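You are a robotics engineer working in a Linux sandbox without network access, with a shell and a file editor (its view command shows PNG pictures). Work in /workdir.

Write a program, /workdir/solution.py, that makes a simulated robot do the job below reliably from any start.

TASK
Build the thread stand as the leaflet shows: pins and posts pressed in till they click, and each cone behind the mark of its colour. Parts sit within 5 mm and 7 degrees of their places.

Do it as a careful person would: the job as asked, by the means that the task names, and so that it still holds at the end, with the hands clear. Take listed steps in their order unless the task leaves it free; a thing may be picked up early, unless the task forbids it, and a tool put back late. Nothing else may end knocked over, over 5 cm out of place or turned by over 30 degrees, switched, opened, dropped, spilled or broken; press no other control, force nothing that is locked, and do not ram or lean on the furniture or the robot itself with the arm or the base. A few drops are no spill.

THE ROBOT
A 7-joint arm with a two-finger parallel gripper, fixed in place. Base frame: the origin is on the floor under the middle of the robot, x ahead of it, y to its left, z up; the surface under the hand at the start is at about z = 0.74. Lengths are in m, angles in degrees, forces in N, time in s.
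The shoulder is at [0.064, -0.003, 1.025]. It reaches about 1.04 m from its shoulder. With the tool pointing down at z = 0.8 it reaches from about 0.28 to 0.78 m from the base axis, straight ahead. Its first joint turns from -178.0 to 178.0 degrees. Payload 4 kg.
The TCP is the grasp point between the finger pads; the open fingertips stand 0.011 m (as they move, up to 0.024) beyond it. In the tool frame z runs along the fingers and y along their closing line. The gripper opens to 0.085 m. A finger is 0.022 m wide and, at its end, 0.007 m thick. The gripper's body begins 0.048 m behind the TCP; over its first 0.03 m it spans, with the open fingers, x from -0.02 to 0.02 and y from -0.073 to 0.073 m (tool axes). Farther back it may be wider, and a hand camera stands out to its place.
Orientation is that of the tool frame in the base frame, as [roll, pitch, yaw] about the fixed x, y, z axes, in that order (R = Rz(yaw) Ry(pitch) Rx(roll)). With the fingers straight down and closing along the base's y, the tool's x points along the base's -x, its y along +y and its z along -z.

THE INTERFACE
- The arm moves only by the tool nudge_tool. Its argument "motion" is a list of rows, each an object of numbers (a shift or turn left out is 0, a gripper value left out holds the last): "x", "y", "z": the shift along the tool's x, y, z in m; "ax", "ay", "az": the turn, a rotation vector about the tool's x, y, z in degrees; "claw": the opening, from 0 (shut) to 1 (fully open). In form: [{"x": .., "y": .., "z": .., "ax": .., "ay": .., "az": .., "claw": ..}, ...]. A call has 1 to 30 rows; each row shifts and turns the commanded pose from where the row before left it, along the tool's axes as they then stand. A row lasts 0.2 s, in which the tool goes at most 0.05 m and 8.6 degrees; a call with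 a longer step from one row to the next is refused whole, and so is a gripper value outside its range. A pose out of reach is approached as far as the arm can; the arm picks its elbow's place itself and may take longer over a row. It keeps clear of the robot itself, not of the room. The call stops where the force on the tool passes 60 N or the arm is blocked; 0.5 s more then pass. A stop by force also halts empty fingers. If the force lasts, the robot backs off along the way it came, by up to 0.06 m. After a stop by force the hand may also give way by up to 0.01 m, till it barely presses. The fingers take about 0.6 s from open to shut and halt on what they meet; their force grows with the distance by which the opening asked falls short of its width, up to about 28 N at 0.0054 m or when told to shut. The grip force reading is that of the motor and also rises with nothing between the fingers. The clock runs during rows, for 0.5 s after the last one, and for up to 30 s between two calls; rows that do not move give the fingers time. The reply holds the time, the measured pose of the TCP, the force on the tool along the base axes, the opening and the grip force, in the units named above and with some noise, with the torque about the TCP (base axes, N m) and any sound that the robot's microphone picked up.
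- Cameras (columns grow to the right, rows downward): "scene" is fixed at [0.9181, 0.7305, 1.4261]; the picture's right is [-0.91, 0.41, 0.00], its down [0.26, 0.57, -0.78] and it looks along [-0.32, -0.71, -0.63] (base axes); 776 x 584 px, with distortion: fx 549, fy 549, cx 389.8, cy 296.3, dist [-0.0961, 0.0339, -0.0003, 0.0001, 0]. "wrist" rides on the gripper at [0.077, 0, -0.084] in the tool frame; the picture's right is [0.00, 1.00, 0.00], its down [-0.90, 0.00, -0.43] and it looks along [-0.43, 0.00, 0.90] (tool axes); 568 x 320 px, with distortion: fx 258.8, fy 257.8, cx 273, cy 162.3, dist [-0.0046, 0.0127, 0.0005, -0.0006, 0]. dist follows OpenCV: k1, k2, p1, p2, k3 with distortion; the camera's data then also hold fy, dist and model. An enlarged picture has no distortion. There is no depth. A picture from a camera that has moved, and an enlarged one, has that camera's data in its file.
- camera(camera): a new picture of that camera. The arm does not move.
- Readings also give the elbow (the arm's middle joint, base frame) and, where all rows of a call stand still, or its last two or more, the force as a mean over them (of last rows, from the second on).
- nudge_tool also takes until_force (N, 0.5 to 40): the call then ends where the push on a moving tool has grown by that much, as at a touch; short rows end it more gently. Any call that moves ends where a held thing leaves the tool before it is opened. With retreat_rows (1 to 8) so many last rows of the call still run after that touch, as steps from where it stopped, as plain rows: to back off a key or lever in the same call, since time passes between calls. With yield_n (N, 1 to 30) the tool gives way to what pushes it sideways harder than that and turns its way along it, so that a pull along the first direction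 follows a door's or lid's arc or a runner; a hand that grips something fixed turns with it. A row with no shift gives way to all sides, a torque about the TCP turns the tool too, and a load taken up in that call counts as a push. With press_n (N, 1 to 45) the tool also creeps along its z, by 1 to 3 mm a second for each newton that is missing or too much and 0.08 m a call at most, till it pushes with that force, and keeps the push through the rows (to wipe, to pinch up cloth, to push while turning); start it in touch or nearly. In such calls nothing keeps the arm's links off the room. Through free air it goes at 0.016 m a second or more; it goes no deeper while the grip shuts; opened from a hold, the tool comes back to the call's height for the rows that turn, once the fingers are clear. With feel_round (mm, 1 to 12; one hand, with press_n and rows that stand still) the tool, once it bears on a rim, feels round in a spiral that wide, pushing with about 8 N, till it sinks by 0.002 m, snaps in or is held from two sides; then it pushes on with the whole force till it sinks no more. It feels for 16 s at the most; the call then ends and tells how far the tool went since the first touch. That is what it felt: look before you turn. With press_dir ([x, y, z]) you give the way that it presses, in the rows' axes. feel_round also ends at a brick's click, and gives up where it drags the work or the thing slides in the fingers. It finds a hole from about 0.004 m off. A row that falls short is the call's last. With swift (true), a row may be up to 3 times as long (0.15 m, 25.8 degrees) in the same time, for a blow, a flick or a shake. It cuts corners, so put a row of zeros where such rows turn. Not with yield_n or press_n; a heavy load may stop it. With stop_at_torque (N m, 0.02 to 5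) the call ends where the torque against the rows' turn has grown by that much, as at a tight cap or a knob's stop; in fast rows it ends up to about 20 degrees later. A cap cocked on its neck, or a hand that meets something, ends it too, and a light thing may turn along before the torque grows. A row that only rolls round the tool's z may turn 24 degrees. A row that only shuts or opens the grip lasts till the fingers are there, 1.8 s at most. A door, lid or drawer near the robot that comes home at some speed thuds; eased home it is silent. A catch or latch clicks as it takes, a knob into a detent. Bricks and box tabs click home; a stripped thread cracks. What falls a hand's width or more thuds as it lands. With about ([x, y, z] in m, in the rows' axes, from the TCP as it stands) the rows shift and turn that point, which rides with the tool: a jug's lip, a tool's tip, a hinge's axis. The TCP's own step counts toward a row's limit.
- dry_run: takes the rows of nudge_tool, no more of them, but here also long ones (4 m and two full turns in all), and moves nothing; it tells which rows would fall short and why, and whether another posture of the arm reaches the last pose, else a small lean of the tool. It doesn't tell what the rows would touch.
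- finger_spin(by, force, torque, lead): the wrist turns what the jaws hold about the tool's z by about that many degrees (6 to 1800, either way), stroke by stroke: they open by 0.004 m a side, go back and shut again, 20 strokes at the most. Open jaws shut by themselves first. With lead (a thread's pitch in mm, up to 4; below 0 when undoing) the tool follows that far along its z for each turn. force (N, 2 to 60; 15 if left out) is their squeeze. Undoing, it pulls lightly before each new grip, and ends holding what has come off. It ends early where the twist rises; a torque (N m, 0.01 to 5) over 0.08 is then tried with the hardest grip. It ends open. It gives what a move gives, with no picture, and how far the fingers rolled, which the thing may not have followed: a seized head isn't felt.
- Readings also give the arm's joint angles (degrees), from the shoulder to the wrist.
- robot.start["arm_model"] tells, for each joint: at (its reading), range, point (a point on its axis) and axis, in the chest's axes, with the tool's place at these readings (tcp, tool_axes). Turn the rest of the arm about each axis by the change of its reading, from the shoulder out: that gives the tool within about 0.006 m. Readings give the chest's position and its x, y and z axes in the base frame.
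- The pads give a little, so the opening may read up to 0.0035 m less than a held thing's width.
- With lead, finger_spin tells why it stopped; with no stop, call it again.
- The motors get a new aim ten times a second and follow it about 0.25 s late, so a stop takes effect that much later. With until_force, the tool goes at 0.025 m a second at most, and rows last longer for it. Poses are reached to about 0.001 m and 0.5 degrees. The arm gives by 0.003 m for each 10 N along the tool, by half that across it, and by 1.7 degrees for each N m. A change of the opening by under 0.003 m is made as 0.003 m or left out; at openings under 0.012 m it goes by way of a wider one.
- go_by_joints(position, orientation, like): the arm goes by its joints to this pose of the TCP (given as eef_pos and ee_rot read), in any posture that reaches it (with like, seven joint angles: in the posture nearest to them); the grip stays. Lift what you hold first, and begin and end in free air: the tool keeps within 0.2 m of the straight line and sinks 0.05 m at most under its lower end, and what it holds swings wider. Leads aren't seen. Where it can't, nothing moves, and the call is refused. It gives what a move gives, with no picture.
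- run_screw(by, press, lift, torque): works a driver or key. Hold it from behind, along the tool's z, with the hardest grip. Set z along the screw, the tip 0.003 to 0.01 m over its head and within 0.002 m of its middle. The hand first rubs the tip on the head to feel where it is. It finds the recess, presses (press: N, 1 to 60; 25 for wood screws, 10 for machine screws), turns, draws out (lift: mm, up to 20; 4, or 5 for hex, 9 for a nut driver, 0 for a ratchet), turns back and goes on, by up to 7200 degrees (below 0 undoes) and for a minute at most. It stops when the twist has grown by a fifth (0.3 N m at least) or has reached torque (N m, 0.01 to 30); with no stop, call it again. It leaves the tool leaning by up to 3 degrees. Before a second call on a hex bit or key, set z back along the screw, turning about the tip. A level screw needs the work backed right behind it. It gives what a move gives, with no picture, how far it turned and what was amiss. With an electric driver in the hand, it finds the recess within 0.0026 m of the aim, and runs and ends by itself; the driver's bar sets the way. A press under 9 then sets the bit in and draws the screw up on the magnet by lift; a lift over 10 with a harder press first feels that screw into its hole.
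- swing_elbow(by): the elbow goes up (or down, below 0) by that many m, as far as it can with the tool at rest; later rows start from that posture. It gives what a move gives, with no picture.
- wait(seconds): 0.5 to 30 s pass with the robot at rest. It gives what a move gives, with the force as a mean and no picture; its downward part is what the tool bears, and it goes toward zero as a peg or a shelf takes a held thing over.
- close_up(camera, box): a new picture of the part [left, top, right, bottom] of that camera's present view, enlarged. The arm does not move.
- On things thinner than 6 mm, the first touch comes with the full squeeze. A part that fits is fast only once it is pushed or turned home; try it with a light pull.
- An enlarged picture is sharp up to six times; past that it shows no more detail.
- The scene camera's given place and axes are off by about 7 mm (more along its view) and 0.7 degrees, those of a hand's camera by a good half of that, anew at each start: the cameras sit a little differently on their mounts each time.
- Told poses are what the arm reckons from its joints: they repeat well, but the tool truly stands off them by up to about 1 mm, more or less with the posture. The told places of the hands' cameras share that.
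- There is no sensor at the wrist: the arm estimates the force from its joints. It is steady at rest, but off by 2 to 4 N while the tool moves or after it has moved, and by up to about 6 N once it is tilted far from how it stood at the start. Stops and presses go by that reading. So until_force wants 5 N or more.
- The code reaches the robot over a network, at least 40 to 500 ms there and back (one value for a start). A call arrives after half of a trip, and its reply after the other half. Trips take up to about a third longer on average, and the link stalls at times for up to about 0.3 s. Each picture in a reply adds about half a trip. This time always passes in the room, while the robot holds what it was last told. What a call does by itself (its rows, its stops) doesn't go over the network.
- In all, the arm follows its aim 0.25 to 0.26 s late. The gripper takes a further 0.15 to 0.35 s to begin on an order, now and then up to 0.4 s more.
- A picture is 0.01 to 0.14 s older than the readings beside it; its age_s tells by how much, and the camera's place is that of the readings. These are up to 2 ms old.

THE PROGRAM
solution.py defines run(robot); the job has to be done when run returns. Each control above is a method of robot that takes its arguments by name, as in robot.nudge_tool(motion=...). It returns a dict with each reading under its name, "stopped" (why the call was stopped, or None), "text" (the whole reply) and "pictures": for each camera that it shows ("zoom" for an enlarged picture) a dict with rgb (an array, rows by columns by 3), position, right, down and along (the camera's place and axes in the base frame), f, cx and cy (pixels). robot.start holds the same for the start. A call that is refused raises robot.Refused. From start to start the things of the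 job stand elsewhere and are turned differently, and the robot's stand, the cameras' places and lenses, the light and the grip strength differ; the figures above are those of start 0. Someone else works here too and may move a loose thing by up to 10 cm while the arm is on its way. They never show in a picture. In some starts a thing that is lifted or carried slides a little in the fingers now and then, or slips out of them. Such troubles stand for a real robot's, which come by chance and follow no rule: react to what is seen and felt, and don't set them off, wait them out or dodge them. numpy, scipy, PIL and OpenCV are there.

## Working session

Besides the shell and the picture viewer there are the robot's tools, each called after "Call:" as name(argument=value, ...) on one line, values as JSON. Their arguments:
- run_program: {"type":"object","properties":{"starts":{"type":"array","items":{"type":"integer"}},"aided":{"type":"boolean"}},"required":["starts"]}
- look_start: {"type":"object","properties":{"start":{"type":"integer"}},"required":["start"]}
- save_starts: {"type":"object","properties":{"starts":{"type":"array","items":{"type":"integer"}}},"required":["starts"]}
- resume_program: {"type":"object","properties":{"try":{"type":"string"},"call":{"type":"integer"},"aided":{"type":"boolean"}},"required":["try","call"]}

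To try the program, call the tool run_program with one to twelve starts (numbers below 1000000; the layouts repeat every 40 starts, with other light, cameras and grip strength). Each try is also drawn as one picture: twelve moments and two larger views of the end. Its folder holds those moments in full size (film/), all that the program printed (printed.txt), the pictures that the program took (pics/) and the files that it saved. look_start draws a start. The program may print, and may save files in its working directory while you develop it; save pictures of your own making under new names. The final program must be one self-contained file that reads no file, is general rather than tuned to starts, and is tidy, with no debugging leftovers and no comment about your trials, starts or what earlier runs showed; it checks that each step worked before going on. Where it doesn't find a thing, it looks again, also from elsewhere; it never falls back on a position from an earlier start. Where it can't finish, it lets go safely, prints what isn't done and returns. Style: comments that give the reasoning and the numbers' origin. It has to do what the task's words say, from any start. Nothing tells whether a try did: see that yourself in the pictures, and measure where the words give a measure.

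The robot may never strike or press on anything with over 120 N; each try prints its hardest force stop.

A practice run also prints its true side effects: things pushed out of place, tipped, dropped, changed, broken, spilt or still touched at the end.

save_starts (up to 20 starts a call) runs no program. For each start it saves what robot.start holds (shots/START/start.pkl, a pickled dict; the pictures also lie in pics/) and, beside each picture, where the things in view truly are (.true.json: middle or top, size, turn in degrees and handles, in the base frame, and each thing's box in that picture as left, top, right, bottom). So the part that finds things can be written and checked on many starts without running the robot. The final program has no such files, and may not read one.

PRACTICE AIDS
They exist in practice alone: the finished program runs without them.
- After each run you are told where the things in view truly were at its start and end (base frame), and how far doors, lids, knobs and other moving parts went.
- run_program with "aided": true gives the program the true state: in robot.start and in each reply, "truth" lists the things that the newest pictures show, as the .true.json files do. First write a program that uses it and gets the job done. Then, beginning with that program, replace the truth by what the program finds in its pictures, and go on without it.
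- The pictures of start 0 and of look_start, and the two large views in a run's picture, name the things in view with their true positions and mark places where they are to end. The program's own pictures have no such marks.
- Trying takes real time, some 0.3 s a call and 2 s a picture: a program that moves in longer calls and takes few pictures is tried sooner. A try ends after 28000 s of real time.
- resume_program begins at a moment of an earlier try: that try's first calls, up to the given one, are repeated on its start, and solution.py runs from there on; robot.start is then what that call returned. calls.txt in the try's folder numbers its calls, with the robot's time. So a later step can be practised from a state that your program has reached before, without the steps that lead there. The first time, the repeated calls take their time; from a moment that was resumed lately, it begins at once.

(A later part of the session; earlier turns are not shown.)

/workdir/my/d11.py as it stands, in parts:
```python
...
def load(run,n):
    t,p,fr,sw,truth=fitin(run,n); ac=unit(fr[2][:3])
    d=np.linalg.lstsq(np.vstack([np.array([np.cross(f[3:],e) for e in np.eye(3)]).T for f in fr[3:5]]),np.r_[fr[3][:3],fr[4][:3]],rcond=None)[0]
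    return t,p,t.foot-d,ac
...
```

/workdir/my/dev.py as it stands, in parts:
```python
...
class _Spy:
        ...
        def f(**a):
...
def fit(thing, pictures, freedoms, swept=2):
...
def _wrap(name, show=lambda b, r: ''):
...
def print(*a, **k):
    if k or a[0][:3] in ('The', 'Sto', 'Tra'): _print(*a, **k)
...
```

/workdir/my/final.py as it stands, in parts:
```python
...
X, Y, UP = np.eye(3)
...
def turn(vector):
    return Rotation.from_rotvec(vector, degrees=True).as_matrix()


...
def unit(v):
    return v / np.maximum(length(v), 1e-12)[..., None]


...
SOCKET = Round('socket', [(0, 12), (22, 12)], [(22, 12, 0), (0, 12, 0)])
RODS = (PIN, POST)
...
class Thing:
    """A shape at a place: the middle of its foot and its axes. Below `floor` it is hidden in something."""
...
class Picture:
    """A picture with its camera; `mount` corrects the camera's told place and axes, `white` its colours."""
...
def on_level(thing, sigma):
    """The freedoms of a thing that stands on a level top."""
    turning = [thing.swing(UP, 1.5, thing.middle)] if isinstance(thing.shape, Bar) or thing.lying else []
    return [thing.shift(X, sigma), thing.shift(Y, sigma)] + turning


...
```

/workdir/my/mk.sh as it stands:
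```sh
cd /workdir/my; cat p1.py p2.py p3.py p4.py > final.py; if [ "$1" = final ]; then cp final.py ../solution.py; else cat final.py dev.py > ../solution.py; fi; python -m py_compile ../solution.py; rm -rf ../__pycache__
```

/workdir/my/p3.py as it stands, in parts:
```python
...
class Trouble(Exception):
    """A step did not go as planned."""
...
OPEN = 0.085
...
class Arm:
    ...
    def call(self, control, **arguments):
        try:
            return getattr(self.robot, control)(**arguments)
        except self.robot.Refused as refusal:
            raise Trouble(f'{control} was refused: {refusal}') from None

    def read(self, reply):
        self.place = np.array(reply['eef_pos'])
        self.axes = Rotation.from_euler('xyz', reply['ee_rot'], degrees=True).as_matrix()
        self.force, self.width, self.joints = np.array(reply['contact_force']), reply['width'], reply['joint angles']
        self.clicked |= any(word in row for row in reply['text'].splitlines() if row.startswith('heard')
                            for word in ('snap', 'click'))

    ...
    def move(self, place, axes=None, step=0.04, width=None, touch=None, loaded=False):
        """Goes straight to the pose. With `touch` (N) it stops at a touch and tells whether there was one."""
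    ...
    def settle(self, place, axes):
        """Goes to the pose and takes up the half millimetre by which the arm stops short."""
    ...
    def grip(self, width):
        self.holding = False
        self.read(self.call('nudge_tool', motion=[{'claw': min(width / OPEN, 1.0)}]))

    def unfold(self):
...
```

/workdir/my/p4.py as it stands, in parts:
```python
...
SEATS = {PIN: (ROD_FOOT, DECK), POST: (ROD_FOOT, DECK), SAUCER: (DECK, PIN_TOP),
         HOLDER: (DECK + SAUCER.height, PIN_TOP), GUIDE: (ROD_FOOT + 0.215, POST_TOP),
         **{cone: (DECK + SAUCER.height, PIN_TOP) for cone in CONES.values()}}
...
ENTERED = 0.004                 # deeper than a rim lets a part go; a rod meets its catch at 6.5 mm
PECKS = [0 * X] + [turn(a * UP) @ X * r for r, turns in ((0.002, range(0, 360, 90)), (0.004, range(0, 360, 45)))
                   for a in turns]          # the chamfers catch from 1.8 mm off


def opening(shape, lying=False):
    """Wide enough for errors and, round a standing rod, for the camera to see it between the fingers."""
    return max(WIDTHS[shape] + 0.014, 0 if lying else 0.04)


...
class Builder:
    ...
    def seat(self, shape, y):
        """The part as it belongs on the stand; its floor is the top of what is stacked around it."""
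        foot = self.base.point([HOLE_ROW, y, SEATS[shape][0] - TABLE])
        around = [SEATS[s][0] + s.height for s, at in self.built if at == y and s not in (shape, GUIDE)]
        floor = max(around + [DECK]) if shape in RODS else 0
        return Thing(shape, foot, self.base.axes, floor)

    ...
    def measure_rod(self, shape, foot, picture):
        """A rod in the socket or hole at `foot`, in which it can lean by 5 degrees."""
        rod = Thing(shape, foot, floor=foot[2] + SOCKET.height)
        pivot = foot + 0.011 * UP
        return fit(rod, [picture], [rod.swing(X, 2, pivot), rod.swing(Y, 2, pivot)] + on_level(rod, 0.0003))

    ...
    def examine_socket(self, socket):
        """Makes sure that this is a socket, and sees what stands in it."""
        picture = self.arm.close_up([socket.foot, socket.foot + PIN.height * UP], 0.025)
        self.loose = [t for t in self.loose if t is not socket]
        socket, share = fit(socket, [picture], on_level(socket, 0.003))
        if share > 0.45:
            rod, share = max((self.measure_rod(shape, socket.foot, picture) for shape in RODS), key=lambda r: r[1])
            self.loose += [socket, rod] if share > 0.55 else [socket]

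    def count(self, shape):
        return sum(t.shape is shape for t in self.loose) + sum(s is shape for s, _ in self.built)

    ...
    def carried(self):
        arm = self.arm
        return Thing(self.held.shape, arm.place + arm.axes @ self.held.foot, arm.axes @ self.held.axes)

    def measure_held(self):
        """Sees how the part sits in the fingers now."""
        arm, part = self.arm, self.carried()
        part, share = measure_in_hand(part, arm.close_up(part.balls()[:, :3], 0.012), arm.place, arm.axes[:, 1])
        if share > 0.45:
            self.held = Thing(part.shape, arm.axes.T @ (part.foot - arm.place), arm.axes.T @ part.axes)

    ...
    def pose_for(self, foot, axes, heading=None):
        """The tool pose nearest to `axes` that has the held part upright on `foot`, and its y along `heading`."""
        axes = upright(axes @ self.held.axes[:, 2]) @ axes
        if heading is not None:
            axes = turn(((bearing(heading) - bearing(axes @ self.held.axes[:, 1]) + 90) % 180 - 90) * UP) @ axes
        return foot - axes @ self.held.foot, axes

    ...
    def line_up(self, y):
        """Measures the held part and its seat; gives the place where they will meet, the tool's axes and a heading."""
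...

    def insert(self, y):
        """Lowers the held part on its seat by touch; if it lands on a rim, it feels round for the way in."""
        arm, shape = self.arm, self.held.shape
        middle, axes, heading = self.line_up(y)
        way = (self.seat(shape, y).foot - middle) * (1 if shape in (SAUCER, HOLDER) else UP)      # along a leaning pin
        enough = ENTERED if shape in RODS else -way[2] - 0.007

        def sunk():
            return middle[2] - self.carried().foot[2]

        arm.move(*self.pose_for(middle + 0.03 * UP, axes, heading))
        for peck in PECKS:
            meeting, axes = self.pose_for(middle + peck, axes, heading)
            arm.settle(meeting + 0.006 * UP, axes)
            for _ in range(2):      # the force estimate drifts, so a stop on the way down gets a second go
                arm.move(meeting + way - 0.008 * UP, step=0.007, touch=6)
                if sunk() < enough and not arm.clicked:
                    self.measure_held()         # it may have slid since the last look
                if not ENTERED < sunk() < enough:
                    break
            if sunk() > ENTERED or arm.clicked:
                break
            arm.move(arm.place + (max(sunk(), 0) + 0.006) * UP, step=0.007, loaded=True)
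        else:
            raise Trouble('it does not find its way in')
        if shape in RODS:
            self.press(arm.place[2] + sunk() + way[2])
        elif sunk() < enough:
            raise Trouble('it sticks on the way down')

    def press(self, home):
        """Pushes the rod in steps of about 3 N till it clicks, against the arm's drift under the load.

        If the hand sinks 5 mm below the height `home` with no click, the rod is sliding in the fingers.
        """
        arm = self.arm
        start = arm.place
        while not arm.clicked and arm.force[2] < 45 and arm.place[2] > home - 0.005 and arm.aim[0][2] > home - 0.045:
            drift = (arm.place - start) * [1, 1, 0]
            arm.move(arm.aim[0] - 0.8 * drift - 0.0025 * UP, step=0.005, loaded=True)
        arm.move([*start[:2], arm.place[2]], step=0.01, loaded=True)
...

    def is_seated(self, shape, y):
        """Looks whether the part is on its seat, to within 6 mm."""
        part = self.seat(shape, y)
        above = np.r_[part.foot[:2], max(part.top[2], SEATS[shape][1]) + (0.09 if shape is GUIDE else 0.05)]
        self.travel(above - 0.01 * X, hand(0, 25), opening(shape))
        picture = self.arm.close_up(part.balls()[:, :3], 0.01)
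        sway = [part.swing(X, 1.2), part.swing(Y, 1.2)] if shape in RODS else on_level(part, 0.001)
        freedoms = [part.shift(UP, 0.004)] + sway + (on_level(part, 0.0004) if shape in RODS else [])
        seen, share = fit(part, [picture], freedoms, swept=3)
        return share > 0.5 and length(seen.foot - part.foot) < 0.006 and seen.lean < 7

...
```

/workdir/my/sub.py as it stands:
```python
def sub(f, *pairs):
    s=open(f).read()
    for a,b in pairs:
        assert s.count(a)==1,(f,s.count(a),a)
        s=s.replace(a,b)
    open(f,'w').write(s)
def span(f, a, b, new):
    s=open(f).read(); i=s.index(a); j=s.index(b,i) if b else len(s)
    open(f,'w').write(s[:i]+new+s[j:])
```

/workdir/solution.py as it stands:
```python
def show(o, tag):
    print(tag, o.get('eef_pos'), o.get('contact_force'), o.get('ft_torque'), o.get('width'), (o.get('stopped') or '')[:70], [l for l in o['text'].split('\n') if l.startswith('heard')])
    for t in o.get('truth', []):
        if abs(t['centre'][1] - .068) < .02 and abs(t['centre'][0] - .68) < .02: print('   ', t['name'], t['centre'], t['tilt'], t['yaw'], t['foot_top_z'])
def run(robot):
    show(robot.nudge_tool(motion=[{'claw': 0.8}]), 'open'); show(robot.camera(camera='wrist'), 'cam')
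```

```bash
cd /workdir/runs; ls | tail -30; grep -an '!!' 024_start212/log.txt | head; awk 'NR>=1' 024_start212/log.txt | tail -75 | cut -c1-200
```

```text
022_start200
022_start201
022_start202
022_start203
022_start204
022_start205
022_start206
022_start207
022_start208
022_start209
022_start210
022_start211
023_start200
023_start204
023_start208
023_start210
024_start212
024_start213
024_start214
024_start215
024_start216
024_start217
024_start218
024_start219
024_start220
024_start221
024_start222
024_start223
025_start219
026_start219
64:  175 c123 !! insert it does not click [ 0.6833 -0.0883  0.8866] [-29.6, 47.3, -38.6, 77.7, 34.4, 50.6, -14.8]
68:  189 c136 !! insert it does not click [ 0.6798 -0.0885  0.8881] [-30.2, 45.9, -38.2, 80.4, 34.5, 47.6, -15.3]
72:  199 c146 !! insert it does not click [ 0.6792 -0.089   0.8881] [-30.2, 45.8, -38.0, 80.5, 34.2, 47.5, -15.1]
77:  217 c163 !! insert it does not click [ 0.6793 -0.0894  0.8882] [-30.3, 45.6, -37.8, 80.9, 34.0, 46.9, -15.1]
81:  230 c176 !! insert it does not click [ 0.6789 -0.0894  0.8882] [-30.3, 45.4, -37.5, 81.4, 34.0, 46.3, -15.1]
86:  245 c189 !! insert it does not click [ 0.6791 -0.0887  0.8882] [-29.5, 45.5, -37.0, 80.6, 33.7, 47.3, -15.0]
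91:  259 c202 !! insert it does not click [ 0.6788 -0.0896  0.8876] [-29.6, 45.4, -36.7, 80.6, 33.1, 47.1, -14.8]
96:  277 c219 !! insert it does not click [ 0.6788 -0.0886  0.8881] [-29.4, 45.2, -36.3, 80.8, 32.8, 46.8, -14.2]
97:  278 c220 !! install the pin could not be put in place [ 0.6777 -0.0886  0.9291] [-29.8, 42.7, -37.9, 77.2, 30.1, 52.8, -11.8]
   42 c26 survey (0.55, 0.28) gui(660,-366) sau(570,-227) sau(660,-227) sau(749,-227) soc(689,-306) pos(689,-306) soc(590,-306) pos(590,-306) red(659,326) yel(571,326) blu(751,326) hol(660,247) hol(75
   48 c28  f22 check_base base q 0.75 [ 0.7493 -0.0106  0.74  ] d [-0.4  0.1  0. ] lean 0.0 
   65 c38  f23 check_base base q 0.89 [ 0.6884 -0.0108  0.74  ] d [ 1.4 -0.1  0. ] lean 0.0 
   65 c38 draw_base_near [ 0.6884 -0.0108  0.74  ] cpu 0.2
   78 c46  f24 measure_loose socket q 0.78 [0.6602 0.1864 0.748 ] d [0.7 0.6 0. ] lean 0.0 
   78 c46  f25 measure_rod pin q 0.84 [0.6602 0.1863 0.748 ] d [-0.3  0.2 -0. ] lean 0.2 
   80 c48  f26 measure_loose socket q 0.77 [0.6601 0.1859 0.748 ] d [-0.1 -0.4  0. ] lean 0.0 
   80 c48  f27 measure_rod pin q 0.84 [0.6601 0.1859 0.748 ] d [-0.3  0.3 -0. ] lean 0.2 
   87 c51 take True yaw 15 t0 15 w 0.0076 [-2.6, 47.1, -38.7, 78.3, 38.6, 51.6, -28.9] cpu 0.7
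   91 c55  f28 check_base base q 0.61 [ 0.6886 -0.0106  0.74  ] d [0.2 0.2 0. ] lean 0.0 
   91 c56  f29 find_hole hole q 1.00 [0.6843 0.0673 0.7615] d [-0.4 -0.1 -0.5] lean 0.0 
   91 c57  h30 held pin q 0.78 [ 0.3 -0.5  0.1] twist 0.1  
  100 c63    . touch  [0.6845, 0.0672, 0.8534] F [1.5, -0.9, -2.2] w 0.0076
  104 c67    .  ['heard: snap'] [0.6849, 0.0673, 0.8499] F [-0.2, -0.3, 8.2] w 0.0076
  106 c68 insert 0.078 yaw -0  cpu 1.1
  111 c72  f31 is_seated pin q 0.83 [0.6847 0.0672 0.7486] d [ 1.  -0.1  0.6] lean 0.5 
  111 c72 install pin 0.078 [-12.5, 37.3, -33.0, 89.9, 39.8, 38.4, -38.4] cpu 2.1
  114 c74  f32 measure_loose socket q 0.80 [0.7499 0.1863 0.748 ] d [0.7 0.5 0. ] lean 0.0 
  114 c74  f33 measure_rod pin q 0.86 [0.7499 0.1862 0.748 ] d [-0.3  0.3 -0. ] lean 0.2 
  115 c76  f34 measure_loose socket q 0.76 [0.7501 0.1861 0.748 ] d [ 0.3 -0.1  0. ] lean 0.0 
  115 c76  f35 measure_rod pin q 0.81 [0.7502 0.186  0.748 ] d [-0.3  0.2 -0. ] lean 0.2 
  122 c79 take True yaw 15 t0 15 w 0.0076 [1.1, 58.3, -38.4, 53.8, 38.0, 62.8, -19.0] cpu 0.7
  128 c83  f36 check_base base q 0.70 [ 0.6886 -0.0108  0.74  ] d [-0.  -0.2  0. ] lean 0.0 
  128 c84  f37 find_hole hole q 1.00 [ 0.6841 -0.0109  0.761 ] d [-0.5 -0.1 -1. ] lean 0.0 
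  128 c85  h38 held pin q 0.79 [0.3 0.1 0.1] twist 0.0  
  137 c91    . touch  [0.685, -0.0103, 0.8522] F [0.3, -0.3, 1.0] w 0.0076
  142 c96    .  ['heard: snap'] [0.6853, -0.0104, 0.8474] F [0.0, 0.7, 10.7] w 0.0076
  143 c97 insert 0.0 yaw -0  cpu 1.1
  147 c101  f39 is_seated pin q 0.89 [ 0.6846 -0.0109  0.7484] d [ 0.6 -0.5  0.4] lean 0.3 
  147 c101 install pin 0.0 [-23.1, 37.5, -35.4, 90.5, 37.2, 37.1, -27.8] cpu 2.0
  151 c104  f40 measure_loose socket q 0.76 [0.57   0.1862 0.748 ] d [0.2 0.4 0. ] lean 0.0 
  151 c104  f41 measure_rod pin q 0.81 [0.5701 0.1861 0.748 ] d [-0.4  0.2 -0. ] lean 0.2 
  153 c106  f42 measure_loose socket q 0.74 [0.57   0.1862 0.748 ] d [-0.1  0.1  0. ] lean 0.0 
  153 c106  f43 measure_rod pin q 0.82 [0.57   0.1862 0.748 ] d [-0.2  0.3 -0. ] lean 0.2 
  160 c109 take True yaw 15 t0 15 w 0.0076 [-3.6, 37.8, -38.3, 97.1, 38.9, 42.3, -37.7] cpu 0.7
  165 c113  f44 check_base base q 0.83 [ 0.6886 -0.0106  0.74  ] d [0.  0.2 0. ] lean 0.0 
  165 c114  f45 find_hole hole q 1.00 [ 0.6844 -0.0888  0.7625] d [-0.2 -0.1  0.5] lean 0.0 
  165 c115  h46 held pin q 0.77 [ -0.    0.2 -19.1] twist 0.1 ~slid 
  173 c121    . touch  [0.6846, -0.0883, 0.8866] F [1.0, -0.1, 1.4] w 0.0076
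  173 c122  h47 held pin q 0.47 [ -5.3  -0.2 -25.2] twist 0.0 ~slid 
  175 c123 !! insert it does not click [ 0.6833 -0.0883  0.8866] [-29.6, 47.3, -38.6, 77.7, 34.4, 50.6, -14.8]
  178 c127  f48 check_base base q 0.91 [ 0.6887 -0.0109  0.74  ] d [ 0.1 -0.2  0. ] lean 0.0 
  178 c128  f49 find_hole hole q 1.00 [ 0.6845 -0.089   0.7631] d [-0.3 -0.2  1.1] lean 0.0 
  178 c129  h50 held pin q 0.70 [-0.3  0.  -1.4] twist 1.3  
  189 c136 !! insert it does not click [ 0.6798 -0.0885  0.8881] [-30.2, 45.9, -38.2, 80.4, 34.5, 47.6, -15.3]
  192 c140  f51 check_base base q 0.84 [ 0.6886 -0.0109  0.74  ] d [-0.1 -0.   0. ] lean 0.0 
  192 c141  f52 find_hole hole q 1.00 [ 0.6843 -0.089   0.7623] d [-0.4 -0.1  0.3] lean 0.0 
  192 c142  h53 held pin q 0.64 [-0.1 -0.5 -0. ] twist 0.0  
  199 c146 !! insert it does not click [ 0.6792 -0.089   0.8881] [-30.2, 45.8, -38.0, 80.5, 34.2, 47.5, -15.1]
  202 c150  f54 check_base base q 0.79 [ 0.6886 -0.0108  0.74  ] d [-0.   0.1  0. ] lean 0.0 
  202 c151  f55 find_hole hole q 1.00 [ 0.6843 -0.089   0.7625] d [-0.3 -0.2  0.5] lean 0.0 
  202 c152  h56 held pin q 0.63 [0.3 0.1 0.1] twist 0.1  
  212 c158    . touch  [0.6806, -0.0895, 0.8963] F [0.8, 0.3, -0.3] w 0.0076
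  217 c163 !! insert it does not click [ 0.6793 -0.0894  0.8882] [-30.3, 45.6, -37.8, 80.9, 34.0, 46.9, -15.1]
  220 c167  f57 check_base base q 0.93 [ 0.6886 -0.0108  0.74  ] d [-0.  0.  0.] lean 0.0 
  220 c168  f58 find_hole hole q 1.00 [ 0.6842 -0.0889  0.7616] d [-0.4 -0.2 -0.4] lean 0.0 
  220 c169  h59 held pin q 0.64 [-0.1  0.  -0.1] twist 0.0  
  230 c176 !! insert it does not click [ 0.6789 -0.0894  0.8882] [-30.3, 45.4, -37.5, 81.4, 34.0, 46.3, -15.1]
  234 c180  f60 check_base base q 0.90 [ 0.6885 -0.0106  0.74  ] d [-0.1  0.1  0. ] lean 0.0 
  234 c181  f61 find_hole hole q 0.97 [ 0.6843 -0.0889  0.7635] d [-0.2 -0.2  1.5] lean 0.0 
  234 c182  h62 held pin q 0.65 [0.1 0.1 0.1] twist 0.1  
  244 c188    . touch  [0.6791, -0.0887, 0.8882] F [-0.5, -1.0, 1.3] w 0.0076
  245 c189 !! insert it does not click [ 0.6791 -0.0887  0.8882] [-29.5, 45.5, -37.0, 80.6, 33.7, 47.3, -15.0]
  248 c193  f63 check_base base q 0.88 [ 0.6885 -0.0109  0.74  ] d [-0.  -0.2  0. ] lean 0.0 
  248 c194  f64 find_hole hole q 1.00 [ 0.6841 -0.089   0.7615] d [-0.4 -0.2 -0.5] lean 0.0 
  248 c195  h65 held pin q 0.63 [ 0.1  0.  -0. ] twist 0.0  
  258 c201    . touch  [0.6793, -0.0893, 0.8876] F [0.1, -0.7, 0.5] w 0.0076
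  259 c202 !! insert it does not click [ 0.6788 -0.0896  0.8876] [-29.6, 45.4, -36.7, 80.6, 33.1, 47.1, -14.8]
  262 c206  f66 check_base base q 0.93 [ 0.6884 -0.0107  0.74  ] d [-0.1  0.2  0. ] lean 0.0 
  262 c207  f67 find_hole hole q 1.00 [ 0.6841 -0.0889  0.7626] d [-0.3 -0.2  0.6] lean 0.0 
  262 c208  h68 held pin q 0.60 [-0.1  0.2 -0. ] twist 0.3  
  272 c214    . touch  [0.6801, -0.0887, 0.896] F [1.0, -1.7, -0.5] w 0.0076
  277 c219 !! insert it does not click [ 0.6788 -0.0886  0.8881] [-29.4, 45.2, -36.3, 80.8, 32.8, 46.8, -14.2]
  278 c220 !! install the pin could not be put in place [ 0.6777 -0.0886  0.9291] [-29.8, 42.7, -37.9, 77.2, 30.1, 52.8, -11.8]
  284 c224    . touch  [0.572, 0.1874, 0.9016] F [-1.0, -0.7, 2.0] w 0.0076
```

```bash
cd /workdir/runs; sed -n 140,160p 024_start219/calls.txt | cut -c1-400; grep -a -n 'c14[0-9]\|c15[0-9]\|c16[0-5]' 024_start219/log.txt | cut -c1-220
```

```text
140 188.0 s nudge_tool
141 189.9 s nudge_tool
142 192.8 s nudge_tool
143 193.8 s nudge_tool
144 193.9 s camera
145 194.0 s close_up
146 194.2 s close_up
147 196.1 s nudge_tool
148 197.2 s nudge_tool
149 198.2 s nudge_tool
150 199.2 s nudge_tool
151 200.2 s nudge_tool
152 206.4 s nudge_tool
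153 207.5 s nudge_tool
154 210.2 s nudge_tool
155 211.7 s nudge_tool
156 211.8 s close_up
157 215.1 s nudge_tool
158 216.3 s nudge_tool
159 216.3 s close_up
160 217.5 s nudge_tool
68:  188 c140 take True yaw -15 t0 30 w 0.0521 [-30.1, 54.2, -21.1, 79.0, 38.7, 22.2, -25.9] cpu 0.4
69:  194 c144  f49 check_base base q 0.93 [ 0.6855 -0.0088  0.74  ] d [-0.2 -0.1  0. ] lean 0.0 
70:  194 c145  f50 sight pin q 0.86 [0.6816 0.069  0.748 ] d [-0.2 -0.1 -0. ] lean 0.1 
71:  194 c146  h51 held saucer q 0.96 [-0.3 -0.9  0.1] twist 0.0  
72:  206 c152    . touch  [0.6773, 0.0682, 0.7867] F [1.2, -1.1, 2.7] w 0.0521
73:  206 c152 insert 0.078 yaw -0  cpu 0.8
74:  208 c153    . stopped in row 1: the force on the tool passed its limit at 93 N (the readings are from af  [0.6778, 0.0687, 0.7871] F [-2.4, -0.4, 0.3] w 0.054
75:  212 c156  f52 is_seated saucer q 0.86 [0.6815 0.069  0.762 ] d [-0.2 -0.2 -0. ] lean 0.0 
76:  212 c156 install saucer 0.078 [-10.4, 36.0, -29.6, 91.0, 37.6, 36.5, -37.2] cpu 1.5
77:  216 c159  f53 measure_loose saucer q 1.00 [ 0.6611 -0.2243  0.7476] d [-0.   0.1 -0.4] lean 0.0 
78:  218 c161  f54 measure_loose saucer q 1.00 [ 0.6609 -0.2244  0.7479] d [-0.2 -0.2  0.3] lean 0.0 
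79:  225 c164 take True yaw -15 t0 30 w 0.0521 [-31.5, 45.4, -14.5, 98.1, 38.5, 9.8, -27.3] cpu 0.4
```

```bash
cd /workdir/my; mkdir -p bak3; cp p?.py dev.py bak3/; cat > ed9.py <<'EOF'
from sub import *
span('p4.py', '    def insert(self, y):', '    def is_seated(', '''    def insert(self, y):
        """Lowers the held part on its seat by touch; if it lands on a rim, it feels round for the way in."""
        arm, shape = self.arm, self.held.shape
        middle, axes, heading = self.line_up(y)
        arm.move(*self.pose_for(middle + 0.03 * UP, axes, heading))
        for peck in PECKS:
            meeting, axes = self.pose_for(middle + peck, axes, heading)
            arm.settle(meeting + 0.006 * UP, axes)
            if self.press_in() if shape in RODS else self.thread_on(y, middle):
                return
        raise Trouble('it does not find its way in')

    def thread_on(self, y, middle):
        """Lowers the part down the rod whose top is at `middle`; tells whether it went on, else lifts it clear."""
        arm, shape = self.arm, self.held.shape
        way = (self.seat(shape, y).foot - middle) * (1 if shape in (SAUCER, HOLDER) else UP)    # along a leaning pin
        goal, enough = arm.aim[0] + way - 0.014 * UP, -way[2] - 0.007

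        def sunk():
            return middle[2] - self.carried().foot[2]

        for _ in range(2):      # the force estimate drifts, so a stop on the way down gets a second go
            arm.move(goal, step=0.007, touch=6)
            if sunk() < enough:
                self.measure_held()         # it may have slid since the last look
            if sunk() >= enough:
                return True
            if sunk() < ENTERED:
                arm.move(arm.place + (max(sunk(), 0) + 0.006) * UP, step=0.007, loaded=True)
                return False
        raise Trouble('it sticks on the way down')

    def press_in(self):
        """Lowers the rod till it touches and pushes it in steps of about 3 N; tells whether it clicked.

        It may have slid in the fingers unseen, so it is pushed also where it seems to stand on the deck, but then
        with no more than the 20 N that the catches have needed and that the grip surely holds.
        """
        arm = self.arm
        arm.move(arm.aim[0] - 0.035 * UP, step=0.007, touch=6)
        start = free = arm.place
        for _ in range(25):
            most = 45 if self.carried().foot[2] < DECK - ENTERED else 20
            # Farther than the hole is deep, the hand only slides down the rod.
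            if arm.clicked or arm.force[2] > most or arm.place[2] < max(free[2] - 0.014, start[2] - 0.03):
                break
            drift = (arm.place - start) * [1, 1, 0]         # the arm gives sideways under the load
            arm.move(arm.aim[0] - 0.8 * drift - 0.0025 * UP, step=0.005, loaded=True)
            free = arm.place if arm.force[2] < 6 else free
        arm.move([*start[:2], arm.place[2]], step=0.01, loaded=True)
        if not arm.clicked:
            # It is on the deck. That tells what a look down the rod shows worst: how far off its foot is.
            drop = arm.place[2] - DECK
            arm.move(arm.place + 0.025 * UP, step=0.01, loaded=True)
            self.measure_held()
            sight = self.held.foot - arm.lens_on_tool[0]
            self.held.foot -= sight * (drop + arm.axes[2] @ self.held.foot) / (arm.axes[2] @ sight)
        return arm.clicked

    def let_go(self):
        """Eases off, opens and rises straight up till the fingers are clear of the part and of its pin."""
        arm, part = self.arm, self.carried()
        arm.move(arm.place + 0.0005 * UP, loaded=True)
        self.held = None
        arm.grip(opening(part.shape, part.lying))
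        arm.move([*arm.place[:2], max(part.top[2], SEATS[part.shape][1]) + 0.04], step=0.02, loaded=True)

''')
sub('p4.py', ('''PECKS = [0 * X] + [turn(a * UP) @ X * r for r, turns in ((0.002, range(0, 360, 90)), (0.004, range(0, 360, 45)))
                   for a in turns]          # the chamfers catch from 1.8 mm off
''', '''# Where to feel for the way in: twice in the middle, then around it. The chamfers catch from 1.8 mm off.
PECKS = [turn(a * UP) @ X * r for r, apart in ((0, 180), (0.002, 90), (0.004, 45)) for a in range(0, 360, apart)]
'''),
 ('socket, share = fit(socket, [picture], on_level(socket, 0.003))\n        if share > 0.45:', 'socket, share = fit(socket, [picture], on_level(socket, 0.004))\n        if share > 0.45:'))
sub('p3.py', ('''        self.read(self.call('nudge_tool', motion=[{'claw': min(width / OPEN, 1.0)}]))
''', '''        for _ in range(3):      # a stop by force halts the fingers too
            reply = self.call('nudge_tool', motion=[{'claw': min(width / OPEN, 1.0)}])
            self.read(reply)
            if not reply['stopped']:
                return
            self.aim = self.place, self.axes
        raise Trouble('the fingers are blocked')
'''))
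EOF
python ed9.py; grep -ah "stopped in\|   \. " /workdir/runs/02[24]_*/log.txt | grep -av touch | sed 's/.*   \. //' | cut -c1-70 | sed 's/\[0\..*//' | sort | uniq -c | sort -rn | head -20
grep -ah "heard: snap" /workdir/runs/0*/log.txt | sed 's/.*F \[//; s/\].*//' | awk -F, '{print int($3)}' | sort -n | uniq -c
```

```text
    108  ['heard: snap'] 
      4 stopped in row 5: the held thing left the tool; the commanded pose is 
      1 stopped in row 7: the held thing left the tool; the commanded pose is 
      1 stopped in row 6: the held thing left the tool; the commanded pose is 
      1 stopped in row 1: the force on the tool passed its limit at 93 N (the 
      1 -2
      3 -1
      7 0
      1 2
      1 3
      1 4
      4 5
     14 6
     23 7
     44 8
     39 9
     33 10
     19 11
     19 12
     11 13
      3 14
      4 15
      2 17
      2 18
```

```bash
cd /workdir/my; python - <<'EOF'
from sub import *
sub('p4.py', ('''        arm.move([*start[:2], arm.place[2]], step=0.01, loaded=True)
        if not arm.clicked:
            # It is on the deck.''', '''        stands = arm.force[2] > 8
        arm.move([*start[:2], arm.place[2]], step=0.01, loaded=True)
        if not (arm.clicked or stands):
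            raise Trouble('it gives way without a click')
        if not arm.clicked:
            # It is on the deck.'''))
EOF
sh mk.sh; cat rp.py; cat > d13.py <<'EOF'
import glob, re, pickle, sys
from multiprocessing import Pool
exec(open('final.py').read())
def one(a):
    d, n = a
    name, foot, axes, floor, fr, swept, pics, truth, who = pickle.load(open(f'{d}/f/{n}.pkl', 'rb'))
    data, m, w, bl = pics[0]; p = Picture(data, m, w); p.blockers = bl
    s = Thing(SOCKET, foot)
    return d[-12:], n, foot, [fit(s, [p], on_level(s, sg)) for sg in (0.003, 0.004, 0.005)]
jobs = []
for d in sorted(glob.glob('/workdir/runs/02[234]_*')):
    for l in open(d + '/log.txt', errors='ignore'):
        m = re.search(r' f(\d+) examine_socket', l)
        if m: jobs.append((d, int(m[1])))
def w(a):
    d, n, foot, r = one(a); return d, n, foot, [(t.foot, q) for t, q in r]
with Pool(4) as P: R = P.map(w, jobs)
for d, n, foot, r in R:
    qs = [q for _, q in r]
    if min(qs) < 0.6 and max(qs) > 0.36: print(d, n, foot.round(3), np.round(qs, 2), [((f - foot)[:2] * 1e3).round(0) for f, _ in r])
print(len(R), sum(min(q for _, q in r[3]) >= 0.6 for r in R))
EOF
nproc; python d13.py
```

```text
from final import *
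import json,glob,pickle,os
from PIL import Image
from dd import draw,tile
np.set_printoptions(precision=4,suppress=True,linewidth=180)
SH={s.name:s for s in (PIN,POST,SAUCER,HOLDER,GUIDE,BASE,SOCKET,*CONES.values())}
def data(f):
    d=json.load(open(f[:-4]+'.json')); d['rgb']=np.array(Image.open(f).convert('RGB')); return d
def fitin(run,n):
    name,foot,axes,floor,fr,sw,pics,truth,who=pickle.load(open(f'/workdir/runs/{run}/f/{n}.pkl','rb'))
    p=Picture(*pics[0][:3]); p.blockers=pics[0][3]
    return Thing(SH.get(name,PIN),foot,axes,floor),p,fr,sw,truth
def exin(run,n):
    name,gs,pics,truth=pickle.load(open(glob.glob(f'/workdir/runs/{run}*/f/e{n}.pkl')[0],'rb')); P=[]
    for d in pics:
        p=Picture(*d[:3]); p.blockers=d[3]; P.append(p)
    return [Thing(SH[name],*g) for g in gs],P,truth
def hin(run,n):
    name,foot,axes,pads,ac,pic,truth=pickle.load(open(glob.glob(f'/workdir/runs/{run}*/f/h{n}.pkl')[0],'rb'))
    p=Picture(*pic[:3]); p.blockers=pic[3]; return Thing(SH[name],foot,axes),p,pads,ac
2
022_start200 17 [0.749 0.192 0.748] [0.57 0.62 0.62] [array([-0., -6.]), array([-0., -6.]), array([-0., -6.])]
024_start212 16 [0.659 0.191 0.748] [0.59 0.59 0.59] [array([ 0., -5.]), array([ 0., -5.]), array([ 0., -5.])]
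024_start212 19 [0.569 0.191 0.748] [0.6 0.6 0.6] [array([ 0., -5.]), array([ 0., -5.]), array([ 0., -5.])]
024_start216 8 [ 0.59  -0.305  0.748] [0.59 0.57 0.57] [array([-2., -1.]), array([-2., -1.]), array([-2., -1.])]
024_start220 11 [ 0.533 -0.246  0.748] [0.36 0.41 0.43] [array([3., 4.]), array([ 6., -1.]), array([ 7., -3.])]
024_start220 15 [0.584 0.199 0.748] [0.35 0.73 0.75] [array([-5., -2.]), array([-13.,  -1.]), array([-13.,  -1.])]
024_start220 19 [0.607 0.261 0.748] [0.36 0.39 0.39] [array([-7., -3.]), array([-7., -3.]), array([-7., -3.])]
024_start220 20 [0.7   0.316 0.748] [0.43 0.43 0.43] [array([-5.,  3.]), array([-6.,  3.]), array([-5.,  3.])]
024_start220 24 [0.584 0.198 0.748] [0.45 0.71 0.69] [array([-1., -1.]), array([-12.,   0.]), array([-12.,   0.])]
024_start220 29 [0.686 0.194 0.748] [0.37 0.35 0.38] [array([-5.,  2.]), array([-5.,  2.]), array([-12.,  -2.])]
024_start220 31 [0.608 0.196 0.748] [0.12 0.46 0.46] [array([-0., -0.]), array([-13.,  -0.]), array([-13.,  -0.])]
024_start220 32 [0.701 0.316 0.748] [0.4  0.38 0.36] [array([-4.,  5.]), array([-4.,  5.]), array([-10.,   4.])]
024_start220 33 [0.775 0.197 0.748] [0.42 0.39 0.41] [array([-7., -7.]), array([-7., -7.]), array([-7., -7.])]
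024_start220 34 [0.583 0.197 0.748] [0.37 0.71 0.71] [array([-0., -0.]), array([-11.,   1.]), array([-11.,   1.])]
024_start220 43 [ 0.62  -0.311  0.748] [0.39 0.41 0.41] [array([-8., -1.]), array([-9.,  2.]), array([-9.,  2.])]
024_start220 44 [ 0.533 -0.247  0.748] [0.42 0.4  0.36] [array([4., 3.]), array([4., 3.]), array([4., 3.])]
024_start220 48 [0.594 0.192 0.748] [0.31 0.43 0.31] [array([-6.,  1.]), array([ 1., -0.]), array([ 1., -0.])]
024_start220 50 [0.687 0.192 0.748] [0.33 0.36 0.47] [array([-1.,  1.]), array([-1.,  1.]), array([-10.,  -1.])]
024_start222 8 [ 0.593 -0.307  0.748] [0.53 0.53 0.56] [array([-3.,  1.]), array([-3.,  1.]), array([-3.,  1.])]
252 138
```

```bash
cd /workdir/my; python - <<'EOF'
from sub import *
span('p4.py', "        if share > 0.45:\n            rod, share = max(", "    def count(", '''        if share > 0.4:
            rod, seen = max((self.measure_rod(shape, socket.foot, picture) for shape in RODS), key=lambda r: r[1])
            self.loose += [socket, rod] if seen > 0.55 else [socket] if share > 0.5 else []

''')
EOF
cat > xp3.py <<'EOF'

_steps = Builder.steps
Builder.steps = lambda b: [s for s in _steps(b) if s[0] in RODS]
_CASES = [(0.014, 0, 0), (0, 0.004, 0.012), (0.0065, 0.003, 0), (0.024, 0, 0), (-0.006, 0.0035, -0.012)]
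_mhd = Builder.measure_held; _lu = Builder.line_up
def _mheld(b):
    _mhd(b); s = unit(b.held.foot - b.arm.lens_on_tool[0]); b.held.foot += s * _CASES[len(b.built)][2]
def _lineup(b, y):
    r = _lu(b, y); up, side, _ = _CASES[len(b.built)]
    b.held.foot += b.arm.axes.T @ (up * UP + side * Y); return r
Builder.measure_held = _mheld; Builder.line_up = _lineup
_wrap('press_in', lambda b, r: (r, b.arm.place, b.held.foot))
EOF
sh mk.sh; python smoke.py; cat xp3.py >> ../solution.py
```

```text
Stopped, because the base was not found. Not in place: everything.
```

Call:
run_program(starts=[212,219])

```text
start 212: the program ran to its end; ended at 583 s after 477 calls; force stops 0; side effects: none; picture: runs/027_start212/film.png
truly, at the start (base frame, m): thread stand base middle [0.75, -0.01, 0.751], turned 90.0 degrees; felted saucer middle [0.75, -0.225, 0.753], turned 90.0 degrees; cone holder middle [0.75, 0.247, 0.768], turned 90.0 degrees; red overlocker cone middle [0.66, 0.327, 0.803], turned 90.0 degrees; felted saucer middle [0.66, -0.225, 0.753], turned 90.0 degrees; cone holder middle [0.66, 0.247, 0.768], turned 90.0 degrees; yellow overlocker cone middle [0.57, 0.327, 0.803], turned 90.0 degrees; felted saucer middle [0.57, -0.225, 0.753], turned 90.0 degrees; cone holder middle [0.57, 0.247, 0.768], turned 90.0 degrees; blue overlocker cone middle [0.75, 0.327, 0.803], turned 90.0 degrees; thread guide middle [0.66, -0.365, 0.761], turned 180.0 degrees; spool pin middle [0.75, 0.187, 0.81], turned 90.0 degrees; spool pin middle [0.66, 0.187, 0.81], turned 90.0 degrees; spool pin middle [0.57, 0.187, 0.81], turned 90.0 degrees; tall post middle [0.69, -0.305, 0.864], turned 90.0 degrees; tall post middle [0.59, -0.305, 0.864],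 turned 90.0 degrees
truly, at the end (base frame, m): thread stand base middle [0.684, -0.01, 0.751], turned 90.0 degrees; felted saucer middle [0.75, -0.225, 0.753], turned 90.0 degrees; cone holder middle [0.75, 0.247, 0.768], turned 90.0 degrees; red overlocker cone middle [0.66, 0.327, 0.803], turned 90.0 degrees; felted saucer middle [0.66, -0.225, 0.753], turned 90.0 degrees; cone holder middle [0.66, 0.247, 0.768], turned 90.0 degrees; yellow overlocker cone middle [0.57, 0.327, 0.803], turned 90.0 degrees; felted saucer middle [0.57, -0.225, 0.753], turned 90.0 degrees; cone holder middle [0.57, 0.247, 0.768], turned 90.0 degrees; blue overlocker cone middle [0.75, 0.327, 0.803], turned 90.0 degrees; thread guide middle [0.66, -0.365, 0.761], turned 180.0 degrees; spool pin middle [0.68, -0.01, 0.811], turned 75.0 degrees; spool pin middle [0.679, 0.068, 0.813], turned 75.0 degrees; spool pin middle [0.681, -0.088, 0.811], turned 75.0 degrees; tall post middle [0.681, -0.145, 0.865], turned 131.0 degrees; tall post middle [0.679, 0.125, 0.865], turned 121.0 degrees
The thread stand is built.

start 219: the program ran to its end; ended at 405 s after 330 calls; force stops 0; side effects: none; picture: runs/027_start219/film.png
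truly, at the start (base frame, m): thread stand base middle [0.75, -0.01, 0.751], turned 90.0 degrees; felted saucer middle [0.75, -0.225, 0.753], turned 90.0 degrees; cone holder middle [0.75, 0.247, 0.768], turned 90.0 degrees; red overlocker cone middle [0.66, 0.327, 0.803], turned 90.0 degrees; felted saucer middle [0.66, -0.225, 0.753], turned 90.0 degrees; cone holder middle [0.66, 0.247, 0.768], turned 90.0 degrees; yellow overlocker cone middle [0.57, 0.327, 0.803], turned 90.0 degrees; felted saucer middle [0.57, -0.225, 0.753], turned 90.0 degrees; cone holder middle [0.57, 0.247, 0.768], turned 90.0 degrees; blue overlocker cone middle [0.75, 0.327, 0.803], turned 90.0 degrees; thread guide middle [0.66, -0.365, 0.761], turned 180.0 degrees; spool pin middle [0.75, 0.187, 0.81], turned 90.0 degrees; spool pin middle [0.66, 0.187, 0.81], turned 90.0 degrees; spool pin middle [0.57, 0.187, 0.81], turned 90.0 degrees; tall post middle [0.69, -0.305, 0.864], turned 90.0 degrees; tall post middle [0.59, -0.305, 0.864], turned 90.0 degrees
truly, at the end (base frame, m): thread stand base middle [0.689, -0.001, 0.751], turned 90.0 degrees; felted saucer middle [0.75, -0.225, 0.753], turned 90.0 degrees; cone holder middle [0.75, 0.247, 0.768], turned 90.0 degrees; red overlocker cone middle [0.66, 0.327, 0.803], turned 90.0 degrees; felted saucer middle [0.66, -0.225, 0.753], turned 90.0 degrees; cone holder middle [0.66, 0.247, 0.768], turned 90.0 degrees; yellow overlocker cone middle [0.57, 0.327, 0.803], turned 90.0 degrees; felted saucer middle [0.57, -0.225, 0.753], turned 90.0 degrees; cone holder middle [0.57, 0.247, 0.768], turned 90.0 degrees; blue overlocker cone middle [0.75, 0.327, 0.803], turned 90.0 degrees; thread guide middle [0.66, -0.365, 0.761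], turned 180.0 degrees; spool pin middle [0.748, 0.186, 0.772], turned 105.0 degrees; spool pin middle [0.685, 0.077, 0.811], turned 75.0 degrees; spool pin middle [0.57, 0.187, 0.81], turned 90.0 degrees; tall post middle [0.69, -0.305, 0.864], turned 90.0 degrees; tall post middle [0.59, -0.305, 0.864], turned 90.0 degrees
Stopped, because the pin could not be put in place. Not in place: pin, pin, post, post.
```

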